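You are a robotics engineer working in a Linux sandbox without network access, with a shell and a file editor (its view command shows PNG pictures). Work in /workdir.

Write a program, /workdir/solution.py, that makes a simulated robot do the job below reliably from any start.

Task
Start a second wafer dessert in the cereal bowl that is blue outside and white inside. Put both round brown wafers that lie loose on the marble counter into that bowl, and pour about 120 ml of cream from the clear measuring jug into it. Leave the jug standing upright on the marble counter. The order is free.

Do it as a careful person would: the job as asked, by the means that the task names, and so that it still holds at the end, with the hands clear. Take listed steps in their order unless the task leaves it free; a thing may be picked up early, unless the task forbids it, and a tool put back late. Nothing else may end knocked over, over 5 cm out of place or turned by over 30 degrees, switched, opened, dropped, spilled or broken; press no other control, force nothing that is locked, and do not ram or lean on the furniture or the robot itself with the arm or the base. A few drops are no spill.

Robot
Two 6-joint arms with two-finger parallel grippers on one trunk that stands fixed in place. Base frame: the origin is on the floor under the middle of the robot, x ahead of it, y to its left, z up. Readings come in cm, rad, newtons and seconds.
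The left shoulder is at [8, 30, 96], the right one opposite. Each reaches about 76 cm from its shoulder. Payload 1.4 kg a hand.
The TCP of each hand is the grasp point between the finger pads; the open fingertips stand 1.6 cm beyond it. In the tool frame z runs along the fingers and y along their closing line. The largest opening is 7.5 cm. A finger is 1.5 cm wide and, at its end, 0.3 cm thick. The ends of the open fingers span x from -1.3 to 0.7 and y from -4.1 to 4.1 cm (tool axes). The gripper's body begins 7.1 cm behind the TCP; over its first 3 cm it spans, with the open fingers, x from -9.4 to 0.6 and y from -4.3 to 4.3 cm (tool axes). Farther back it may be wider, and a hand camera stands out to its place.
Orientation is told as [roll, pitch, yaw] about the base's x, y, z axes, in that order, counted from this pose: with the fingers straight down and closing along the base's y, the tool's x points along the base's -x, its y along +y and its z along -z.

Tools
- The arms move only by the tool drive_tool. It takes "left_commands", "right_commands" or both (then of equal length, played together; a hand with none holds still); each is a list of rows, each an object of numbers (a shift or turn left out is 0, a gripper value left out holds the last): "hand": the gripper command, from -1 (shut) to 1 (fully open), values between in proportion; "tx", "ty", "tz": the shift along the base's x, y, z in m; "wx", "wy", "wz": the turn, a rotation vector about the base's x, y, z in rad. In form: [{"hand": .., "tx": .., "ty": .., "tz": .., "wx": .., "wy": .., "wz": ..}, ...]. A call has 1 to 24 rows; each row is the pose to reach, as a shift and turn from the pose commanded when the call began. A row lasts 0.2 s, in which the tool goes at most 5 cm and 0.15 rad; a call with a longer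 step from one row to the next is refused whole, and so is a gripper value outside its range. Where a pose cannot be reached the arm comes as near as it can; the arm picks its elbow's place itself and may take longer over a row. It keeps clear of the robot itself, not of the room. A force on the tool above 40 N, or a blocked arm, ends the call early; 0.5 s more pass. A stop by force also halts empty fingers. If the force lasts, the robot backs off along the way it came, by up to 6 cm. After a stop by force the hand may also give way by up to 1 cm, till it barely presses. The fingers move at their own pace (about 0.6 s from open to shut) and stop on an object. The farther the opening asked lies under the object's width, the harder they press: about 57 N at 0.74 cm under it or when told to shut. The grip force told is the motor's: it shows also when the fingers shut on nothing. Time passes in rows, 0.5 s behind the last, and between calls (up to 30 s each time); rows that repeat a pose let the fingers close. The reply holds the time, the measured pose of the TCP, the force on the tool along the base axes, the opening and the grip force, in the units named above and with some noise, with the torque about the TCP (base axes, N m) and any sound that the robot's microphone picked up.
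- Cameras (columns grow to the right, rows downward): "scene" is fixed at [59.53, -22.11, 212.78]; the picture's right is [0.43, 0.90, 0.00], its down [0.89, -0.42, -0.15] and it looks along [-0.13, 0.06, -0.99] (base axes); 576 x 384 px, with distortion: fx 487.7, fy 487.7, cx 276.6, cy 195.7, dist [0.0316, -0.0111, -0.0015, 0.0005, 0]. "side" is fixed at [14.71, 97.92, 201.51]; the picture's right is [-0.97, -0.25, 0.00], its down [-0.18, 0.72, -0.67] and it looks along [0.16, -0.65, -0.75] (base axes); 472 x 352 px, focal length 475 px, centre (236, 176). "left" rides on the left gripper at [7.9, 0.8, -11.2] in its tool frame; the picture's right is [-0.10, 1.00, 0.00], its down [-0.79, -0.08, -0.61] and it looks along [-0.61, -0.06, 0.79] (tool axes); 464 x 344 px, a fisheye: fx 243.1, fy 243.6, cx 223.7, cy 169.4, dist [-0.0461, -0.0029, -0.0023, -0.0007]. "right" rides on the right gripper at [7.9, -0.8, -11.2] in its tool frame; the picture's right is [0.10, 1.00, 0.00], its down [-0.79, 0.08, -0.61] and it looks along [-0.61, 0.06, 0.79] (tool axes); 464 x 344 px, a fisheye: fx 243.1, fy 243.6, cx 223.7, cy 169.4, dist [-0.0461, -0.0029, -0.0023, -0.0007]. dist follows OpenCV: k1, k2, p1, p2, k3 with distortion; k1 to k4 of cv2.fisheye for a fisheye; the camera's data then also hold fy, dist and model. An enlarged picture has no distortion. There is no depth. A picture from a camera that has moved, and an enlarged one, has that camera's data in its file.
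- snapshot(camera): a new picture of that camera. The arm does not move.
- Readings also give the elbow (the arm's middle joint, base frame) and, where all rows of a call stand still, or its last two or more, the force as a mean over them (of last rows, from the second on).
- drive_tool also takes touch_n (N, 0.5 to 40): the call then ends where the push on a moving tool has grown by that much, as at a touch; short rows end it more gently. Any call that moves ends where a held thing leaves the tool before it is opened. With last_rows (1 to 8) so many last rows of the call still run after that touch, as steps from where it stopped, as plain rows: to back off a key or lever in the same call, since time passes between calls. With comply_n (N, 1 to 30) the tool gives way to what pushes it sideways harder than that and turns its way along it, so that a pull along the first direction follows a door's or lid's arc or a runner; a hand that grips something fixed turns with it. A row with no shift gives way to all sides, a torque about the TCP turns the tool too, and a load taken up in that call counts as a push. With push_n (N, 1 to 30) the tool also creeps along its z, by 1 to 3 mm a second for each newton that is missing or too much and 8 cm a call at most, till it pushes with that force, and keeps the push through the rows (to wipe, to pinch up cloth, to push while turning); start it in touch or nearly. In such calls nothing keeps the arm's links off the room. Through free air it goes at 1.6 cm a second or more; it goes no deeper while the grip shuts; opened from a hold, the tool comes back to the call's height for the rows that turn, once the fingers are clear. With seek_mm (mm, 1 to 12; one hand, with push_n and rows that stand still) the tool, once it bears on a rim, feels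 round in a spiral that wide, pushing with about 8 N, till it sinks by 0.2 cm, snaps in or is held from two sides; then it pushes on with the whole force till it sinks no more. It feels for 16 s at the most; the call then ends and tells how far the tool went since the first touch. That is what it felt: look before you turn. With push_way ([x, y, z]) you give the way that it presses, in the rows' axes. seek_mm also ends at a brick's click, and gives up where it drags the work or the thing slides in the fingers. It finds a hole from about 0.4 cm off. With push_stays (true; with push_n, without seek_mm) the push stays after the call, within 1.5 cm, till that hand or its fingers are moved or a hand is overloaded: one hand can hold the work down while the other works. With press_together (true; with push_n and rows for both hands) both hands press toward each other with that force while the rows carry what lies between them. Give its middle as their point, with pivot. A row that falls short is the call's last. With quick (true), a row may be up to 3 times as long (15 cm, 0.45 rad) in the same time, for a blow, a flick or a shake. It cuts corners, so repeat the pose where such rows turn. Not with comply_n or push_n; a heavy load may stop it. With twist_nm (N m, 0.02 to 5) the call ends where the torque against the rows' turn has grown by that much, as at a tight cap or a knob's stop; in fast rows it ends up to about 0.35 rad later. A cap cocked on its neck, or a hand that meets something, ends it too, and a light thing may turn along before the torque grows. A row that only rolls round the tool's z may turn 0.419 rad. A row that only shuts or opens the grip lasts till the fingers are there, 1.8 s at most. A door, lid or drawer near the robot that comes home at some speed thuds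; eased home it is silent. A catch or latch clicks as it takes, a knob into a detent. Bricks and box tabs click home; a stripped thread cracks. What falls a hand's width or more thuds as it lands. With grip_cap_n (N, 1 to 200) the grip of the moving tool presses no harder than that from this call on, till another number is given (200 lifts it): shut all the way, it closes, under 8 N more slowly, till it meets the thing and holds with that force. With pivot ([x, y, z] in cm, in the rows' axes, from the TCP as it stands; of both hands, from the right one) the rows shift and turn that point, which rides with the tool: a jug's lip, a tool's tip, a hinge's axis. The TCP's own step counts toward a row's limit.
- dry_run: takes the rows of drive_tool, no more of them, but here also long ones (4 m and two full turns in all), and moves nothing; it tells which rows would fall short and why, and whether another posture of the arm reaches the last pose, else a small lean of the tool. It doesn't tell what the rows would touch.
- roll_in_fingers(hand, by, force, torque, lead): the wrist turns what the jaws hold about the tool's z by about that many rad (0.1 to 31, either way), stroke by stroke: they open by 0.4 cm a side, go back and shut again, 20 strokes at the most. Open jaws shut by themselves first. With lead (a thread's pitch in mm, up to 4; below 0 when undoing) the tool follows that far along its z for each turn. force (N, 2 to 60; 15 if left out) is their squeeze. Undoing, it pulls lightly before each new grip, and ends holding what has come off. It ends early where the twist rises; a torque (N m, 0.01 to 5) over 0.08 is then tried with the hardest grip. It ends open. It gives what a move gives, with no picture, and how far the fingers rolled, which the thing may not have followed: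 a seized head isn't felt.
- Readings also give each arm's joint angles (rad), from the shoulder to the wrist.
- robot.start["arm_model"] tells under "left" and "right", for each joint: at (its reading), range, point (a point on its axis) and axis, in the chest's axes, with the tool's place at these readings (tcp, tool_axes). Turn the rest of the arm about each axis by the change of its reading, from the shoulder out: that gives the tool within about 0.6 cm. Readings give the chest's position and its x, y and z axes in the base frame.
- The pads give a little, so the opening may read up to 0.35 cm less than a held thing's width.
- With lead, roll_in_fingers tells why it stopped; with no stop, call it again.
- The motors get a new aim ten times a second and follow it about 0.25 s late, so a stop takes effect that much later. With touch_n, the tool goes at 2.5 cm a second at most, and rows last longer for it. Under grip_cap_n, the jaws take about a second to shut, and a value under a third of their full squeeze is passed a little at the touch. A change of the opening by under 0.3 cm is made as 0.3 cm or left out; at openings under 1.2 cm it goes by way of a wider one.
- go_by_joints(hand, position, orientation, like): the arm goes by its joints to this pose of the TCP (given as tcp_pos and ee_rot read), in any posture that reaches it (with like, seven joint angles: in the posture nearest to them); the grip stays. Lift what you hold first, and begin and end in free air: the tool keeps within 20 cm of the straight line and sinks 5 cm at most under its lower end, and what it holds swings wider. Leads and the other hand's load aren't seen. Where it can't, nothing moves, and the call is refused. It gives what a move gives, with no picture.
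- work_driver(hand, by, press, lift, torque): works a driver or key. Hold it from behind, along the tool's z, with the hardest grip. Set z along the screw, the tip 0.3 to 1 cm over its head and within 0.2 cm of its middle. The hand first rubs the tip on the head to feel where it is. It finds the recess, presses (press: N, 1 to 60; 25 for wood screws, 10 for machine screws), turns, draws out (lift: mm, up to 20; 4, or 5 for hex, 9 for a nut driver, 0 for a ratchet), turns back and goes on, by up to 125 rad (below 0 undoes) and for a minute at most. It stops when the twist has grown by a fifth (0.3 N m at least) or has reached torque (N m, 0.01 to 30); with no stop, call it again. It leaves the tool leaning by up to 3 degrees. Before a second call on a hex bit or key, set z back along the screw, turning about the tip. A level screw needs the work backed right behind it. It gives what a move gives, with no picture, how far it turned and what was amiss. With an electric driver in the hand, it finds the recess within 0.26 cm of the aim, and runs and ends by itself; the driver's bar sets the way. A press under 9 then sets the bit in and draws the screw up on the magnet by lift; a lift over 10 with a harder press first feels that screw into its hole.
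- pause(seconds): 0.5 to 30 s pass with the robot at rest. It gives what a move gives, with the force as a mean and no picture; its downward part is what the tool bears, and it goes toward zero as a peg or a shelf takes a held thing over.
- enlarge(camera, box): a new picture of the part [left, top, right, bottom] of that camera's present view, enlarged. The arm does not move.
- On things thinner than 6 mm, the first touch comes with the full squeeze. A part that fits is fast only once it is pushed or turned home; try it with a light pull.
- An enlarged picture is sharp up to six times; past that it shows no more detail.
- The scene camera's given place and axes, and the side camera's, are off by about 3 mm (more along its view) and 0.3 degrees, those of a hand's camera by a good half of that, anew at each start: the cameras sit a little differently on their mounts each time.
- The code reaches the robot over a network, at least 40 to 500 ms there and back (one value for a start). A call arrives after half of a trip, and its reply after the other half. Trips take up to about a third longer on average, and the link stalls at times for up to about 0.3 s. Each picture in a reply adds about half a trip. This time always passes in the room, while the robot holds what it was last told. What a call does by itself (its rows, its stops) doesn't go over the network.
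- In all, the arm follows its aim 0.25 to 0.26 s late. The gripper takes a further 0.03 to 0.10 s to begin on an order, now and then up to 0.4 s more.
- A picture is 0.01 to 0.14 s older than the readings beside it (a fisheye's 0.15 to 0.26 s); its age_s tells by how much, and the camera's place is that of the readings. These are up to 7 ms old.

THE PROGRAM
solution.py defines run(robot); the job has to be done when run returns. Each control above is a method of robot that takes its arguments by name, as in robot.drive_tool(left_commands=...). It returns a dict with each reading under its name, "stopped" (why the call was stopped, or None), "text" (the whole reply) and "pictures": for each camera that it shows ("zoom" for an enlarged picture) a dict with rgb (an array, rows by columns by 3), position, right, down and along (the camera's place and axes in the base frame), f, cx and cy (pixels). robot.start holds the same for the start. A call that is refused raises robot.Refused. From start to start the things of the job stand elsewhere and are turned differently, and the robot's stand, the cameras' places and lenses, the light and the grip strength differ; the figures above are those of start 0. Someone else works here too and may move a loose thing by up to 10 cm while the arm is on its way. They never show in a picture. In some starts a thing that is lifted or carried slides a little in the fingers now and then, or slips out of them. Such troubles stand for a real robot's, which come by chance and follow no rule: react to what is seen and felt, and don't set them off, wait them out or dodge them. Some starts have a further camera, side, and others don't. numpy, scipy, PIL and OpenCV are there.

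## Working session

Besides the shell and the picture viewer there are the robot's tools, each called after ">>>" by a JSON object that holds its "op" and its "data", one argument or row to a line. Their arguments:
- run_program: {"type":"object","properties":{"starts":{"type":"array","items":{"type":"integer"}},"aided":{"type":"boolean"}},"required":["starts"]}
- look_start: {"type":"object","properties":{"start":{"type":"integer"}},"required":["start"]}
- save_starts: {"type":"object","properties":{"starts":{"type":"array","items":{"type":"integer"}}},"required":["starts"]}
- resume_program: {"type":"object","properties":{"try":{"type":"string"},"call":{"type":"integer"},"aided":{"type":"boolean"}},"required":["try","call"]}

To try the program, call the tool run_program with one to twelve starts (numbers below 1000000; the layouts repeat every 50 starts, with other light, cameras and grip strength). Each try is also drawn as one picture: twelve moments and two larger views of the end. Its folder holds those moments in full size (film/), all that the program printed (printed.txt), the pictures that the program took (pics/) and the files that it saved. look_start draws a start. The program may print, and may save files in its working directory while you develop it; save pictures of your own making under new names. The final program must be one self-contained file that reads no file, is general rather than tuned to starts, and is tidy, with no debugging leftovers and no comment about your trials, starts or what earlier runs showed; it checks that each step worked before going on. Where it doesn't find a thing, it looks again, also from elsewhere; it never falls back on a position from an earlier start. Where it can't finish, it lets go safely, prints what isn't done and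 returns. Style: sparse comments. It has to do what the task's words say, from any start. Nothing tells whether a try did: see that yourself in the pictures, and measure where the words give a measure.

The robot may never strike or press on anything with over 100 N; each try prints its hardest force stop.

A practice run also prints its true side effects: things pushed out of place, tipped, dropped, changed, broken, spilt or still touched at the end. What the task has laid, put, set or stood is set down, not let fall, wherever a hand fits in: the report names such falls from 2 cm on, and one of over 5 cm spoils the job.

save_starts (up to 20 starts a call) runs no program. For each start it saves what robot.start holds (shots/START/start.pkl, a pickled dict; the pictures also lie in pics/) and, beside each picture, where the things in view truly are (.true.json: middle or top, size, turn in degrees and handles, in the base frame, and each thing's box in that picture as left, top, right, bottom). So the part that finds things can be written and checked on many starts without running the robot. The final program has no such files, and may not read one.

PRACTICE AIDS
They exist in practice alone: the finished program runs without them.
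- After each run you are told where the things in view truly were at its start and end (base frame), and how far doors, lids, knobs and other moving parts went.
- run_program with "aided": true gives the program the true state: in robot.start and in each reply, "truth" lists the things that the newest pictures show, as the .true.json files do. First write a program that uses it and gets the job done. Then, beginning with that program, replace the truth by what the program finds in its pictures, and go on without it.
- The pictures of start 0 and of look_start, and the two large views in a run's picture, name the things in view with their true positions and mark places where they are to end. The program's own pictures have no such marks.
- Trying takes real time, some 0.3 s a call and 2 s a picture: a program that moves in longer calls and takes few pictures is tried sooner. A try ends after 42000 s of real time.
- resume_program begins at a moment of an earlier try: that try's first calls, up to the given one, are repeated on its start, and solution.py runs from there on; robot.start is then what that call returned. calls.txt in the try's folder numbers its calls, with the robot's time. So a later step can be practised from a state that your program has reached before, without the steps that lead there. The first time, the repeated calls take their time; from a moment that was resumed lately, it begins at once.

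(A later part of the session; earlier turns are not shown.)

```bash
cd /workdir; cat src/f_jug.py src/g_pour.py src/h_job.py; cat dev/debug.py dev/build.sh dev/p3.py
```

```text
RIM_OPENING = 4.5
RIM_GRIP = 25
BAR_OPENING = 3.6
CARRY_HEIGHT = 3.5
HEADROOM = 1.6
JUG_LOWER = JUG_BODY[(JUG_BODY[:, 2] < 11) & (JUG_BODY[:, 0] < 6)]


def by_handle(pitch):
    """The hand in the jug's frame, with the handle's bar between its fingertips."""
    y, z = (np.interp(pitch, rad([62, 70, 77]), part) for part in ([-0.8, -0.4, -0.1], [7.3, 7.4, 8.0]))
    return Pose([JUG_BAR, y, z], aim(np.pi / 2, pitch))


def before_handle(hand):
    """Far enough back and up for the hand's camera to look down on the cream."""
    back = backed(hand, 7.0)
    return back.moved((11.0 - back(HAND_CAMERA)[2]) * UP)


def by_rim(a, way, pitch):
    """The hand in the jug's frame, with the wall between its fingertips."""
    return Pose(ring(5.8, JUG_RIM - 0.4, a), aim(a + way * np.pi / 2, pitch))


def over_jug(hand):
    return backed(hand, 5).moved(4 * UP)


def pouring(bowl, azimuth, tilt):
    """The jug's pose at this tilt, low and clear of the counter and of the bowl."""
    short = np.interp(tilt, rad([0, 32]), [9.5, 2.8])
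    past_rim = BOWL_RIM + 0.4 + (7.45 - short + 0.85 / np.cos(tilt)) / np.tan(tilt + 0.066)
    past_counter = CARRY_HEIGHT + JUG_RIM * np.cos(tilt) - 2.1 * np.sin(tilt)
    R = tipped(azimuth, tilt)
    height = max(past_rim, past_counter, BOWL_RIM + 2.8) + np.interp(tilt, rad([0, 40]), [0, HEADROOM])
    return Pose(bowl - short * heading(azimuth) + height * UP - R @ JUG_LIP, R)


def round_bowl(bowl, a, b):
    """Upright poses from a to b that keep their distance from the bowl."""
    swing, by = wrap(bearing(b.p - bowl) - bearing(a.p - bowl)), wrap(b.yaw - a.yaw)
    poses = []
    for share in np.linspace(0, 1, 2 + int(max(norm(b.p - a.p) / 1.5, abs(by) / 0.06))):
        p = bowl + heading(bearing(a.p - bowl) + swing * share) * (gap(a.p, bowl) * (1 - share) + gap(b.p, bowl) * share)
        poses.append(Pose([*p[:2], a.p[2] + (b.p[2] - a.p[2]) * share], about_z(a.yaw + by * share)))
    return poses


def plan_pour(scene):
    """The arm, grasp and spout azimuth for the pour, and how the jug has to stand for that grasp."""
    bowl, plans = scene.bowl(BOWL_BODY), []
    room = min(2, apart(scene.jug(JUG_BODY), bowl) - 0.1)
    azimuths = rad(np.arange(20, 116, 5))
    stands = [scene.jug.moved([0, shift, 0], rad(by) * UP) for shift in (0, 4, 8, -4) for by in range(-180, 180, 10)]
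    stands = [jug for jug in stands if np.sin(jug.yaw) < 0.3 and apart(jug(JUG_BODY), bowl) > room]
    effort = np.array([1.5 * (shift + by > 0.01) + 0.15 * shift + 0.4 * by for shift, by in map(scene.jug.off, stands)])
    for arm in scene.arms:
        for pitch in rad([62, 70, 77]):
            hand = by_handle(pitch)
            paths = [[pouring(scene.bowl.p, azimuth, rad(tilt)) * hand for tilt in (0, 25, 45, 60, 78)] for azimuth in azimuths]
            pours = scene.merits(arm, paths, 1.0, bowl) - 0.5 * np.abs(azimuths - rad(85))
            paths = [[jug * hand, jug * backed(hand, 4), jug * before_handle(hand), (jug * hand).moved(4 * UP)] for jug in stands]
            picks = scene.merits(arm, paths, BAR_OPENING, bowl) - effort
            plans.append((pours.max() + picks.max() - pitch, arm, hand, azimuths[pours.argmax()], stands[picks.argmax()]))
    note("pour plans", [(p[0], p[1].side, np.degrees(p[3]), np.degrees(p[4].yaw), p[4].p[1] - scene.jug.p[1]) for p in plans])
    merit, *plan = max(plans, key=lambda plan: plan[0])
    if merit == -np.inf:
        raise Trouble("no hand can pour from the jug into the bowl")
    return plan


def plan_swivel(scene, goal):
    """The arm, its pinch on the jug's rim, and the jug's poses while it is turned toward goal."""
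    bowl, short, plans = scene.bowl(BOWL_BODY), wrap(goal.yaw - scene.jug.yaw), []
    room = min(1.5, apart(scene.jug(JUG_BODY), bowl) - 0.1)
    hands = [by_rim(rad(side * a), way, rad(pitch)) for a in range(45, 136, 15) for side in (1, -1)
             for way in (1, -1) for pitch in range(15, 61, 9)]
    for by in (short, short - np.copysign(2 * np.pi, short)):
        shares = np.linspace(0, 1, 2 + int(abs(by) / rad(15)))
        jugs = [scene.jug.moved((goal.p - scene.jug.p) * share, UP * by * share) for share in shares]
        if min(apart(jug(JUG_BODY), bowl) for jug in jugs) < room:
            continue
        paths = [[jug * hand, jug * over_jug(hand)] for hand in hands for jug in jugs]
        # Other things stand on the counter's far side, so the hand keeps to the near one.
        depth = hand_at([path[0] for path in paths], RIM_OPENING)[0][..., 0].max(1) - scene.jug.p[0]
        for arm in scene.arms:
            merits = scene.merits(arm, paths, RIM_OPENING, bowl) - np.where(depth > 10, np.inf, 0.1 * np.maximum(depth - 4, 0))
            merits = np.minimum.accumulate(merits.reshape(len(hands), -1), axis=1)
            merits = (merits + 5 * shares - abs(by) + 1.5 * (shares == 1))[:, 1:]
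            i, j = np.unravel_index(merits.argmax(), merits.shape)
            plans.append((merits[i, j], arm, hands[i], jugs[:j + 2]))
    note("strokes", [(p[0], p[1].side, p[2].p, np.degrees(np.arccos(-p[2].R[2, 2])), np.degrees(p[3][-1].yaw)) for p in plans])
    if all(plan[0] == -np.inf for plan in plans):
        raise Trouble("the jug can't be turned")
    return max(plans, key=lambda plan: plan[0])[1:]


def swivel(scene, goal):
    """Turns the jug on the counter by its rim, so that its handle can be taken."""
    arm, hand, jugs = plan_swivel(scene, goal)
    jug = scene.jug
    arm.travel(jug * over_jug(hand), scene.things(), RIM_OPENING)
    for hover, near, search in ((over_jug(hand), 0.8, 3.0), (hand.moved(3.2 * UP), 0.4, 1.2)):
        arm.settle(jug * hover, near)
        jug, shares, _ = scene.sight(arm, jug_top, jug, FROM_HAND, search)
        if np.mean(shares) < 0.45:
            raise Trouble("the jug isn't where it was seen")
    try:
        for height in (2.4, 1.0, 0):
            arm.settle(jug * hand.moved(height * UP), 0.35, tries=2)
        slack = arm.lead
        arm.grip(0, grip_cap_n=RIM_GRIP)
        note("rim", arm.width, arm.read("finger_force"))
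        held = scene.jug.inverse() * arm.pose
        way = [pose for a, b in zip(jugs, jugs[1:]) for pose in line(a * held, b * held, 0.7, 0.07)]
        for i in range(0, len(way), 6):
            if not 0.1 < arm.width < 1.5:
                raise Trouble("the jug's rim isn't held")
            reached = arm.follow(way[i:i + 6])
            note("stroke", arm.pose.p - way[i:i + 6][-1].p, np.degrees(turn_of(arm.pose.R @ way[i:i + 6][-1].R.T)), arm.width, arm.lead)
            scene.jug = arm.pose * held.inverse()
            if not reached:
                break
        arm.command(line(arm.aimed, arm.pose.plus(slack), 0.5, 0.04))
    finally:
        arm.grip(RIM_OPENING)
        arm.glide(arm.pose.moved(3.5 * UP), over_jug(arm.pose), step=1.2)


PORTION = 120
LOAD_SAG = np.array([0, -0.06, 0])
ONSET = rad(3.2)


class Pour:
    """Takes the jug by its handle, pours from it and stands it back.

    The soft wrist leans more than it reads. That sag, about the jug's heading, is taken from the cream's surface.
    """

    def __init__(self, scene, arm, hand, azimuth, poured):
        self.scene, self.rig, self.arm, self.hand, self.azimuth = scene, scene.rig, arm, hand, azimuth
        self.before = self.metered = self.by_level = poured
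        self.grip, self.sag, self.bowl_shows = hand.inverse(), np.zeros(3), True
        self.stand = self.offset = self.slack = self.volume = None

    @staticmethod
    def frame(jug):
        return about_z(bearing(jug.R[:, 1]) - np.pi / 2)

    @property
    def jug(self):
        tool = self.arm.pose
        return tool.moved(rotation=self.frame(tool * self.grip) @ self.sag) * self.grip

    @property
    def bowl(self):
        return self.scene.bowl.p + self.offset

    def tool(self, jug):
        return (jug * self.grip.inverse()).moved(rotation=-self.frame(jug) @ self.sag)

    def level(self, up, gain=1.0):
        """Corrects the sag by the true upward way in the jug's frame."""
        self.sag = self.sag + gain * np.cross(self.jug.R @ up, UP) @ self.frame(self.jug)

    def held(self):
        return 0.6 < self.arm.width < 1.5

    def check_hold(self, goal):
        if not self.held():
            raise Trouble("the jug has slipped out")
        if np.any(self.arm.pose.off(goal) > (4.5, 0.2)):
            raise Trouble("the jug doesn't follow its way")

    def go(self, jugs, swing=0.04):
        for i in range(0, len(jugs), 4):
            stops = [self.tool(jug) for jug in jugs[i:i + 4]]
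            self.arm.glide(*stops, step=1.0, swing=swing)
            note("go", self.arm.pose.p - stops[-1].p, np.degrees(turn_of(self.arm.pose.R @ stops[-1].R.T)), self.arm.width, self.arm.lead)
            self.check_hold(stops[-1])

    def sight(self, expected, search):
        jug, shares, view = self.scene.sight(self.arm, jug_from_aside, expected, [2, 2, 2, 0.07, 0.07, 0.06], search)
        if np.mean(shares[:3]) < 0.4:
            raise Trouble("the jug isn't where it was seen")
        return jug, view

    def take(self):
        arm, hand = self.arm, self.hand
        arm.settle(self.scene.jug * before_handle(hand), 0.9)
        jug, view = self.sight(self.scene.jug, 3.0)
        self.volume, sure = standing_volume(view, jug)
        note("U0", self.volume, sure)
        if sure < 0.08:
            raise Trouble("the cream in the jug doesn't show")
        arm.settle(jug * backed(hand, 4.2), 0.3)
        jug, _ = self.sight(jug, 1.0)
        for back in (3.0, 1.5, 0):
            arm.settle(jug * backed(hand, back), 0.35, tries=2, step=0.7)
            note("approach", back, jug.inverse()(arm.pose.p) - backed(hand, back).p)
        self.grip = arm.pose.inverse() * self.sight(jug, 1.0)[0]
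        self.level(UP)
        self.stand, self.slack = self.jug, (arm.lead, self.sag)
        self.offset = self.stand.p - self.scene.jug.p
        arm.grip(0, grip_cap_n=200)
        note("bar", arm.width, arm.read("finger_force"), "offset", self.offset, "sag", np.degrees(self.sag))
        if not self.held() or not self.check_grip() or norm(self.grip.inverse().p - hand.p) > 1.5:
            raise Trouble("the jug's handle isn't held well")

    def check_grip(self):
        """Measures how the jug sits in the fingers. Gives the view, or None if the jug doesn't show well."""
        jug = self.arm.pose * self.grip
        view = self.rig.close_look(self.arm.side, jug(JUG_LOWER), 1)
        for search in (0.8, 2.5):
            found, shares = fit(view, jug_in_hand, jug, [1, 1, 1, 0.06, 0.06, 0.06], search)
            note("grip", (found.inverse() * self.arm.pose).p, np.degrees(turn_of(found.R.T @ jug.R)), np.array(shares))
            if np.mean(shares[:3]) > 0.5:
                self.grip = self.arm.pose.inverse() * found
                return view

    def check_bowl(self):
        before = self.scene.bowl
        self.scene.find_bowl()
        if gap(before.p, self.scene.bowl.p) > 1.5:
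            raise Trouble("the bowl has been moved")

    def lift(self):
        self.sag = self.sag + LOAD_SAG
        goal = self.stand.moved(CARRY_HEIGHT * UP)
        for _ in range(8):
            self.go([self.jug.toward(goal, 0.8)])
            if self.jug.p[2] > goal.p[2] - 1.0:
                return
        raise Trouble("the jug doesn't come off the counter")

    def read_jug(self, volume, span, lean, gain):
        """What the tilted jug holds, by the hand camera."""
        view = self.check_grip()
        if not view:
            return np.nan
        up, volume, sure = gauge(view, self.arm.pose * self.grip, self.jug.R[2], volume, span, lean)
        note("J", np.degrees(self.jug.lean), np.degrees(np.arccos(up[2])), np.degrees(up[1]), volume, sure)
        if sure < 0.08:
            return np.nan
        self.level(up, gain)
        return volume

    def read_bowl(self):
        """What the bowl holds, by the scene camera, as long as the arm doesn't hide it."""
        if not self.bowl_shows:
            return np.nan
        view = self.rig.close_look("scene", self.scene.bowl.p + 4 * UP, 8.5)
        bowl, share = fit_bowl(view, self.scene.bowl.p)
        if share < 0.3 or gap(bowl.p, self.scene.bowl.p) > 1.5:
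            self.bowl_shows = False
            self.check_bowl()
            return np.nan
        level, sure = bowl_level(view, bowl)
        note("B", level, sure, share, bowl.p)
        return content(BOWL_INSIDE, level + 0.1) * (level > 1.05) if sure > 0.09 else np.nan

    def tilt_by(self, step):
        """Small steps use up the headroom, so that only the wrist has to move."""
        arm, jug = self.arm, self.jug
        now, then = (pouring(self.bowl, self.azimuth, jug.lean + by) for by in (0, step))
        if step > rad(2) or jug.p[2] < now.p[2] - HEADROOM - 0.6:
            return self.go([now.toward(then, share) for share in (0.5, 1)])
        way = self.tool(now).way_to(self.tool(then))
        way[:3] = (way[:3] + 0.3 * (now(JUG_LIP) - jug(JUG_LIP))) * [1, 1, 0]
        arm.command(line(arm.aimed, arm.aimed.plus(way), 0.3, 0.012))
        self.check_hold(self.tool(then))

    def meter(self):
        """Tilts the jug by small steps till the portion is in the bowl."""
        brim = brimming_tilt(self.volume)
        limit = brimming_tilt(self.volume + self.before - PORTION) + ONSET + rad(4)
        self.go([pouring(self.bowl, self.azimuth, tilt) for tilt in np.linspace(0, brim - rad(9), 17)[1:]])
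        self.read_jug(self.volume - 12, 0.2, 0.1, 1.0)
        dry, history, rate = [], [], 0.0
        for _ in range(70):
            wanted = np.interp(PORTION - self.metered, [15, 60], [3.5, 7.0])
            self.tilt_by(max(0.5 * (brim + rad(1) - self.jug.lean), rad(np.clip(0.085 * (2 * wanted - rate), 0, 0.9))))
            left = self.read_jug(self.volume - 12 + self.before - self.metered, 0.6, 0.03, 0.3)
            if left > 0 and self.jug.lean < brim + rad(1.5):
                dry.append(left)
            by_jug = self.before + 0.88 * (np.median(dry or [self.volume - 12]) - left)
            # Running cream slopes, so the tilt counts with the sag from before it ran.
            if self.metered < self.before + 12:
                sag = self.sag[1]
            tilt = self.jug.lean + self.sag[1] - sag
            up = tipped(0, tilt - ONSET)[2]
            by_tilt = self.before + max(0, self.volume - cream_volume(up, JUG_LIP @ up))
            # The first of these that the others bear out counts.
            guesses = [self.read_bowl(), by_jug, by_tilt]
            middle = np.nanmedian(guesses)
            history.append((self.rig.state["clock"], next((v for v in guesses if abs(v - middle) < 28), middle)))
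            if len(history) > 3:
                times, amounts = np.transpose(history[-4:])
                rate, self.metered = np.polyfit(times - times[-1], amounts, 1)
                rate, self.by_level = np.clip(rate, 0, 15), np.nan
            note("P", np.degrees(self.jug.lean), "B", guesses[0], "J", by_jug, "T", by_tilt, "=", self.metered, "rate", rate, "lip", self.jug(JUG_LIP) - self.bowl, "sag", np.degrees(self.sag), "lead", self.arm.lead)
            if self.metered + 1.6 * rate > PORTION - 1 or tilt > limit:
                break

    def right_jug(self):
        if self.jug.lean > 0.2:
            self.go([pouring(self.bowl, self.azimuth, tilt) for tilt in np.arange(0, self.jug.lean - 0.05, 0.07)[::-1]], 0.075)

    def carry_back(self):
        ahead, aside, _ = self.stand.p - self.bowl
        clear = np.sqrt(max(14.0 ** 2 - ahead ** 2, aside ** 2))
        goal = self.stand.moved([0, np.copysign(clear, aside) - aside, CARRY_HEIGHT])
        self.check_grip()
        self.go(round_bowl(self.bowl, self.jug.moved((goal.p - self.jug.p)[2] * UP), goal))

    def lower(self):
        self.check_grip()
        place = Pose([*self.jug.p[:2], self.stand.p[2]], self.frame(self.jug))
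        self.go([place.moved(1.5 * UP)])
        lead, self.sag = self.slack
        goal = self.tool(place)
        self.arm.command(line(self.arm.aimed, goal.plus(lead), 0.5, 0.02))
        for _ in range(3):
            note("down", self.arm.pose.p - goal.p, np.degrees(turn_of(self.arm.pose.R @ goal.R.T)))
            if self.arm.pose.p[2] > goal.p[2] + 0.3:
                self.arm.glide(goal, step=0.4, swing=0.02)

    def put_back(self):
        for stage in (self.right_jug, self.carry_back, self.lower):
            for _ in range(3):
                try:
                    if self.held():
                        stage()
                    break
                except Trouble as trouble:
                    print(f"While the jug is put back, {trouble}.")

    def let_go(self):
        jug = self.arm.pose * self.grip
        self.arm.grip(BAR_OPENING)
        self.arm.glide(backed(self.arm.pose, 4), jug * before_handle(self.hand), step=1.0)
        return jug

    def run(self):
        self.arm.travel(self.scene.jug * before_handle(self.hand), self.scene.things(), BAR_OPENING)
        lifted = False
        try:
            self.take()
            self.check_bowl()
            lifted = True
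            self.lift()
            self.check_grip()
            self.go(round_bowl(self.bowl, self.stand.moved(CARRY_HEIGHT * UP), pouring(self.bowl, self.azimuth, 0)))
            self.check_grip()
            self.check_bowl()
            self.meter()
        finally:
            if lifted:
                self.put_back()
            jug = self.let_go()
        jug, view = self.sight(jug, 2.0)
        volume, sure = standing_volume(view, jug)
        note("U1", volume, sure, "POURED", self.volume - volume)
        if sure > 0.08:
            self.by_level = self.before + self.volume - volume


class Job:
    def __init__(self, robot):
        self.scene = Scene(Rig(robot))
        self.laid, self.pour = 0, None
        self.wafer_tries, self.pour_tries = 8, 10

    @property
    def poured(self):
        """The middle one of what was metered, what the jug has lost and what the bowl shows."""
        return np.nanmedian([self.pour.metered, self.pour.by_level, self.scene.cream]) if self.pour else 0.0

    def raise_hands(self):
        for arm in self.scene.arms:
            clear = arm.pose.moved([-3, 0, 0])
            arm.glide(clear, clear.moved(max(0, COUNTER + 10 - clear.p[2]) * UP), step=3.0)

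    def step(self):
        """Does the next thing that is due. Tells whether there was one."""
        scene = self.scene
        scene.survey(wafers_due=self.laid < 2 and self.wafer_tries > 0)
        note("state", self.laid, self.poured, [self.pour.metered, self.pour.by_level, scene.cream] if self.pour else "")
        if self.wafer_tries > 0 and scene.wafers and (self.laid < 2 or scene.wafers_in_bowl < 1.6):
            self.wafer_tries -= 1
            WaferMove(scene, scene.wafers[self.wafer_tries % len(scene.wafers) - 1]).run()
            self.laid += 1
        elif self.pour_tries > 0 and self.poured < PORTION - 13:
            if self.wafer_tries > 0:
                self.laid = max(self.laid, round(scene.wafers_in_bowl))
            self.wafer_tries, self.pour_tries = 0, self.pour_tries - 1
            arm, hand, azimuth, stand = plan_pour(scene)
            if max(stand.off(scene.jug)) > 0.01:
                swivel(scene, stand)
            else:
                self.pour = Pour(scene, arm, hand, azimuth, self.poured)
                self.pour.run()
        else:
            return False
        return True

    def work(self):
        self.raise_hands()
        last, repeats = None, 0
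        for _ in range(30):
            try:
                if repeats == 5 or not self.step():
                    break
                last, repeats = None, 0
            except Trouble as trouble:
                print(f"A step failed: {trouble}.")
                last, repeats = str(trouble), repeats + 1 if str(trouble) == last else 0
        self.report(jug_seen=repeats < 5)

    def report(self, jug_seen):
        if self.laid < 2:
            print(f"Not done: only {self.laid} of the two wafers got into the bowl.")
        if abs(self.poured - PORTION) > 20:
            print(f"Not done: the bowl holds about {self.poured:.0f} ml of cream.")
        if not jug_seen:
            print("Not confirmed: that the jug stands upright on the counter.")


def run(robot):
    Job(robot).work()


# ---- dev only ----
import re as _re
np.set_printoptions(precision=2, suppress=True, linewidth=200)
_rig = []
_log = open("log.txt", "w")
def _fmt(a):
    if isinstance(a, (float, np.floating)): return f"{a:.2f}"
    if isinstance(a, (list, tuple)): return "[" + " ".join(_fmt(x) for x in a) + "]"
    return str(a)
_print = print
def note(*a):
    r = _rig[0]
    _print(f"#{r.n} t{r.state['clock']:.0f}", *map(_fmt, a), file=_log, flush=True)
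def print(*a):
    _print(*a); note("PRINT", *a)
_init, _call = Rig.__init__, Rig.call
def _i(self, robot):
    _rig[:] = [self]; self.n = 0; self.last = {}; _init(self, robot)
def _c(self, name, **k):
    r = _call(self, name, **k); self.n += 1
    if name == "drive_tool":
        odd = [l for l in r["text"].splitlines() if not _re.match(r"\s*(clock|left_|right_|chest|truth|\[|\w+ joints allow)", l)]
        rows = len(k.get("left_commands") or k.get("right_commands"))
        if r["stopped"] or len(odd) > 1 or (odd and len(odd[0]) > 40): note("TEXT", rows, "stopped" if r["stopped"] else "", " | ".join(odd)[:400])
    seen = {}
    for t in r.get("truth", []):
        if t["name"] in ("vanilla wafer", "cereal bowl", "measuring jug") and (t["name"] != "vanilla wafer" or t["centre"][0] < 76):
            seen.setdefault(t["name"], []).append(t)
    for n, ts in seen.items():
        for t in ts:
            key = np.r_[t["centre"], t.get("tilt", 0) / 5, (t.get("yaw", 0) / 10 if "jug" in n else 0)]
            old = self.last.setdefault(n, [])
            if not any(np.abs(key - o).max() < 0.25 for o in old[-6:]):
                old.append(key); note("      TRUE", n.split()[1], t["centre"], "yaw", t.get("yaw"), "tilt", t.get("tilt"))
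    return r
Rig.__init__, Rig.call = _i, _c
#!/bin/sh
# build.sh [extra dev file...]  -> solution.py with debug hooks
cd /workdir; cat src/[a-z]_*.py dev/debug.py "$@" > solution.py; python3 -c "import ast;ast.parse(open('solution.py').read())" && wc -l solution.py
from p1 import *
for f in sorted(glob.glob('/workdir/src/[d-h]_*.py')): exec(compile(open(f).read(),f,'exec'))
def note(*a): pass
class R0:
    def __init__(s,n): s.start=pickle.load(open(f'/workdir/shots/{n}/start.pkl','rb'))
def plan(s,bowl,jug,ws):
    j=Scene(Rig(R0(s))); j.bowl,j.jug=bowl,jug; t0=time.time(); o=f'{s} y{np.degrees(j.jug.yaw):.0f}: '
    try:
        for w in ws:
            m=WaferMove(j,w); h=m.release; sp=h(FINGERTIP); j.brown=np.vstack([j.brown]+[sp+ring(r,0,AROUND[::3]) for r in (.3,.6,.9,1.1,1.3)])
            o+=f'{m.arm.side[0]} az{np.degrees(m.azimuth):.0f} p{np.degrees(m.pitch):.0f}->{np.degrees(np.arccos(-h.R[2,2])):.0f} {sp[0]:.0f},{sp[1]:.0f} h{sp[2]-.75:.1f}; '
        for _ in range(5):
            arm,hand,az,st=plan_pour(j)
            if max(st.off(j.jug))<.01: o+=f'POUR {arm.side[0]} p{np.degrees(np.arccos(-hand.R[2,2])):.0f} b{np.degrees(az):.0f}'; break
            a,h,js=plan_swivel(j,st); o+=f'[{a.side[0]} p{np.degrees(np.arccos(-h.R[2,2])):.0f} {np.degrees(js[-1].yaw):.0f}/{np.degrees(st.yaw):.0f} dy{js[-1].p[1]-j.jug.p[1]:.0f}] '; j.jug=js[-1]
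    except Trouble as e: o+='!!! '+str(e)
    print(o,f'{time.time()-t0:.0f}s',flush=True)
if __name__=='__main__':
  for s in map(int,sys.argv[1:]) if sys.argv[1:] else range(40): plan(s,*layout(s))
```

```bash
cd /workdir/dev; time python3 p3.py
```

```text
0 y6: l az-70 p35->50 2,-2 h0.6; r az-20 p35->50 2,2 h0.6; [r p51 -34/-34 dy0] POUR r p62 b90 6s
1 y-8: r az30 p35->50 2,-1 h0.6; r az-40 p45->40 1,2 h0.4; [r p42 -28/-28 dy0] POUR r p62 b85 6s
2 y-95: l az-70 p35->25 -1,1 h0.4; r az-20 p35->30 -1,-1 h0.4; POUR r p62 b95 4s
3 y134: l az-60 p35->30 -1,1 h0.4; l az-60 p35->50 2,-2 h0.6; [r p42 164/164 dy0] POUR l p62 b65 4s
4 y159: l az-50 p35->50 2,-1 h0.6; l az-60 p35->50 2,-1 h1.1; [r p51 179/179 dy0] POUR l p70 b70 4s
5 y158: l az-70 p35->25 -1,1 h0.4; r az-40 p35->25 -1,-1 h0.4; [r p51 -152/-152 dy0] POUR r p62 b95 5s
6 y77: l az-50 p35->55 2,-1 h0.7; l az-80 p35->55 2,-1 h1.1; [r p60 120/177 dy0] [r p60 180/180 dy0] POUR l p70 b65 6s
7 y28: l az-60 p35->50 2,-1 h0.6; l az-80 p35->50 2,-1 h1.1; [r p60 101/-172 dy2] [r p60 172/-159 dy0] [r p60 -158/-158 dy0] POUR l p70 b70 7s
8 y-22: l az-50 p35->50 2,-2 h0.6; r az-10 p35->50 2,2 h0.6; [r p42 -42/-42 dy0] POUR r p62 b95 4s
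9 y35: l az-40 p35->25 -1,1 h0.4; r az50 p35->30 -1,-1 h0.4; [r p51 -35/-35 dy0] POUR r p62 b100 4s
10 y17: l az-50 p35->50 2,-2 h0.6; l az-50 p35->50 2,1 h0.6; [l p60 -13/-13 dy0] POUR r p62 b100 4s
11 y148: l az-70 p35->50 2,-2 h0.6; r az-10 p35->50 2,2 h0.6; [r p60 -142/-142 dy0] POUR r p62 b90 5s
12 y89: l az-70 p35->50 2,-2 h0.6; r az-20 p35->50 2,2 h0.6; [r p60 164/-151 dy0] [r p51 -146/-146 dy0] POUR r p62 b90 6s
13 y-104: l az-70 p35->30 -1,1 h0.4; r az-30 p40->30 -1,-1 h0.4; POUR r p62 b95 4s
14 y-176: l az-10 p51->55 2,-1 h0.4; l az-60 p35->55 2,-1 h1.1; [r p60 -136/-136 dy0] POUR r p70 b105 4s
15 y-179: l az-80 p35->50 2,-2 h0.6; r az-30 p35->50 2,2 h0.6; [r p51 -149/-149 dy0] POUR r p62 b85 6s
16 y47: l az-20 p35->65 2,-1 h3.0; r az-20 p35->65 2,1 h3.0; [r p60 -43/-43 dy0] POUR r p70 b100 5s
17 y146: l az-60 p35->50 2,-2 h0.6; r az-30 p35->50 2,2 h0.6; [r p60 -144/-144 dy0] POUR r p62 b90 5s
18 y-55: l az-50 p35->50 2,-1 h0.6; l az-10 p35->50 2,-1 h1.1; [r p60 -68/-145 dy0] [r p60 -138/-138 dy0] POUR l p70 b70 6s
19 y-174: l az-70 p35->50 2,-2 h0.6; r az-20 p35->50 2,2 h0.6; POUR l p62 b60 4s
20 y-81: l az-60 p35->50 2,-2 h0.6; r az-20 p35->50 2,1 h0.6; POUR r p62 b90 3s
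21 y-143: l az-60 p35->30 -2,0 h0.4; l az-20 p35->50 2,-2 h0.6; POUR r p62 b95 3s
22 y-124: r az30 p40->25 -1,-1 h0.6; l az-70 p35->50 2,-2 h0.6; POUR r p62 b85 4s
23 y134: l az-60 p35->50 1,-2 h0.6; r az-20 p35->50 2,2 h0.6; [r p42 174/174 dy0] POUR l p70 b70 5s
24 y-9: l az-80 p35->50 2,-2 h0.6; r az-20 p35->50 2,2 h0.6; [r p51 -29/-29 dy0] POUR r p62 b90 6s
25 y39: l az-70 p35->50 1,-2 h0.6; r az-40 p35->25 -1,-1 h0.4; [r p60 -41/-41 dy0] POUR r p62 b90 7s
26 y-102: l az-60 p35->50 2,-2 h0.6; r az-30 p35->30 -1,-1 h0.4; POUR r p62 b90 5s
27 y101: l az-60 p35->50 2,-2 h0.6; r az-20 p35->50 2,2 h0.6; [r p60 -177/-149 dy0] [r p51 -146/-147 dy0] POUR r p62 b90 7s
28 y169: l az-10 p35->25 -1,1 h0.4; r az50 p35->50 1,2 h0.6; [r p51 -161/-161 dy0] POUR l p62 b80 5s
29 y173: l az-10 p45->60 2,-1 h1.4; l az-70 p35->60 2,-1 h1.4; [r p60 -137/-137 dy0] POUR r p70 b105 5s
30 y-71: l az-60 p35->50 2,-2 h0.6; r az-40 p35->50 2,2 h0.6; POUR r p62 b90 3s
31 y-113: l az-40 p35->50 2,-2 h0.6; r az-30 p35->50 2,2 h0.6; POUR r p62 b90 3s
32 y170: l az-60 p35->25 -2,0 h0.4; l az-90 p35->50 1,-2 h0.6; POUR l p70 b85 3s
33 y82: l az-40 p35->25 -1,1 h0.4; r az-20 p35->50 1,2 h0.6; [r p60 110/-168 dy0] [r p60 -171/-171 dy0] POUR l p70 b80 7s
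34 y138: l az-60 p35->30 -1,1 h0.4; r az-40 p35->30 -1,-1 h0.4; [r p60 -152/-152 dy0] POUR r p62 b95 5s
35 y-118: l az-60 p35->30 -1,1 h0.4; l az-50 p35->50 1,-2 h0.6; POUR r p62 b90 3s
36 y179: l az-70 p35->25 -1,1 h0.4; r az0 p35->30 -1,-1 h0.4; [r p51 -151/-151 dy0] POUR r p62 b95 6s
37 y-23: l az-70 p35->50 2,-2 h0.6; r az-30 p35->50 2,2 h0.6; [r p42 -43/-43 dy0] POUR r p62 b85 6s
38 y82: l az-50 p35->50 2,-2 h0.6; r az-20 p35->50 2,2 h0.6; [r p60 -25/-38 dy0] [r p51 -35/-35 dy0] POUR r p62 b90 8s
39 y-25: l az-50 p35->55 2,-1 h0.7; r az-20 p35->55 2,1 h0.7; [r p60 -45/-45 dy0] POUR r p70 b85 5s
real	3m21.837s
user	3m21.189s
sys	0m0.290s
```

>>> {"op": "run_program", "data": {
  "starts": [7,4],
  "aided": true
}}

```text
start 7: the program ran to its end; ended at 648 s after 441 calls; force stops 0; side effects: none; picture: runs/026_start7/film.png
truly, at the start (base frame, cm): vanilla wafer middle [54.5, 23.3, 90.4], turned -16.0 degrees; cereal bowl middle [66.4, 9.4, 93.4], turned 79.0 degrees; vanilla wafer middle [50.7, 6.5, 90.4], turned -9.0 degrees; measuring jug middle [62.2, -18.9, 97.2], turned 28.0 degrees; counter front top [61.0, 5.0, 90.0], turned -90.0 degrees; right dish cupboard door middle [52.4, -21.9, 51.1], turned to 0.0 degrees (shut 0.0, open 108.0); left dish cupboard door middle [52.4, 17.9, 51.1], turned to 0.0 degrees (shut 0.0, open 108.0)
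truly, at the end (base frame, cm): vanilla wafer middle [69.9, 10.3, 93.2], turned 19.0 degrees; cereal bowl middle [66.4, 9.4, 93.4], turned 79.0 degrees; vanilla wafer middle [68.2, 12.6, 93.2], turned 87.0 degrees; measuring jug middle [56.7, -16.6, 97.2], turned -164.0 degrees; counter front top [61.0, 5.0, 90.0], turned -90.0 degrees
truly, parts that move: right dish cupboard door turns from 0 (shut) to 108 (open) degrees: 0 at the start, 0 to 0 on the way, 0 at the end; left dish cupboard door turns from 0 (shut) to 108 (open) degrees: 0 at the start, 0 to 0 on the way, 0 at the end; stand mixer beater turns from 0 (shut) to 180 (open) degrees: 0 at the start, 0 to 0 on the way, 0 at the end; stand mixer head turns from 0 (shut) to 50 (open) degrees: -0 at the start, -0 to -0 on the way, -0 at the end
A step failed: the move stopped in row 12 (left hand): the arm was blocked.
A step failed: the move stopped in row 11 (left hand): the arm was blocked.
A step failed: the move stopped in row 12 (left hand): the arm was blocked.
A step failed: the move stopped in row 8 (left hand): the arm was blocked.
A step failed: the move stopped in row 7 (left hand): the arm was blocked.
Not done: the bowl holds about 142 ml of cream.

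start 4: the program ran to its end; ended at 280 s after 197 calls; force stops 0; side effects: none; picture: runs/026_start4/film.png
truly, at the start (base frame, cm): vanilla wafer middle [57.2, 23.7, 90.4], turned 112.0 degrees; cereal bowl middle [66.7, 10.6, 93.4], turned 171.0 degrees; vanilla wafer middle [54.4, 3.5, 90.4], turned -171.0 degrees; measuring jug middle [56.4, -17.6, 97.2], turned 159.0 degrees; counter front top [61.0, 5.0, 90.0], turned -90.0 degrees; right dish cupboard door middle [52.4, -21.9, 51.1], turned to 0.0 degrees (shut 0.0, open 108.0); left dish cupboard door middle [52.4, 17.9, 51.1], turned to 0.0 degrees (shut 0.0, open 108.0)
truly, at the end (base frame, cm): vanilla wafer middle [66.9, 13.1, 92.9], turned 143.0 degrees; cereal bowl middle [66.7, 10.6, 93.4], turned 171.0 degrees; vanilla wafer middle [69.8, 12.7, 92.9], turned -147.0 degrees; measuring jug middle [56.3, -17.4, 97.2], turned -177.0 degrees; counter front top [61.0, 5.0, 90.0], turned -90.0 degrees
truly, parts that move: right dish cupboard door turns from 0 (shut) to 108 (open) degrees: 0 at the start, 0 to 0 on the way, 0 at the end; left dish cupboard door turns from 0 (shut) to 108 (open) degrees: 0 at the start, 0 to 0 on the way, 0 at the end; top utensil unit drawer slides from 0 (shut) to 475 (open) mm: 0 at the start, 0 to 0 on the way, 0 at the end
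```

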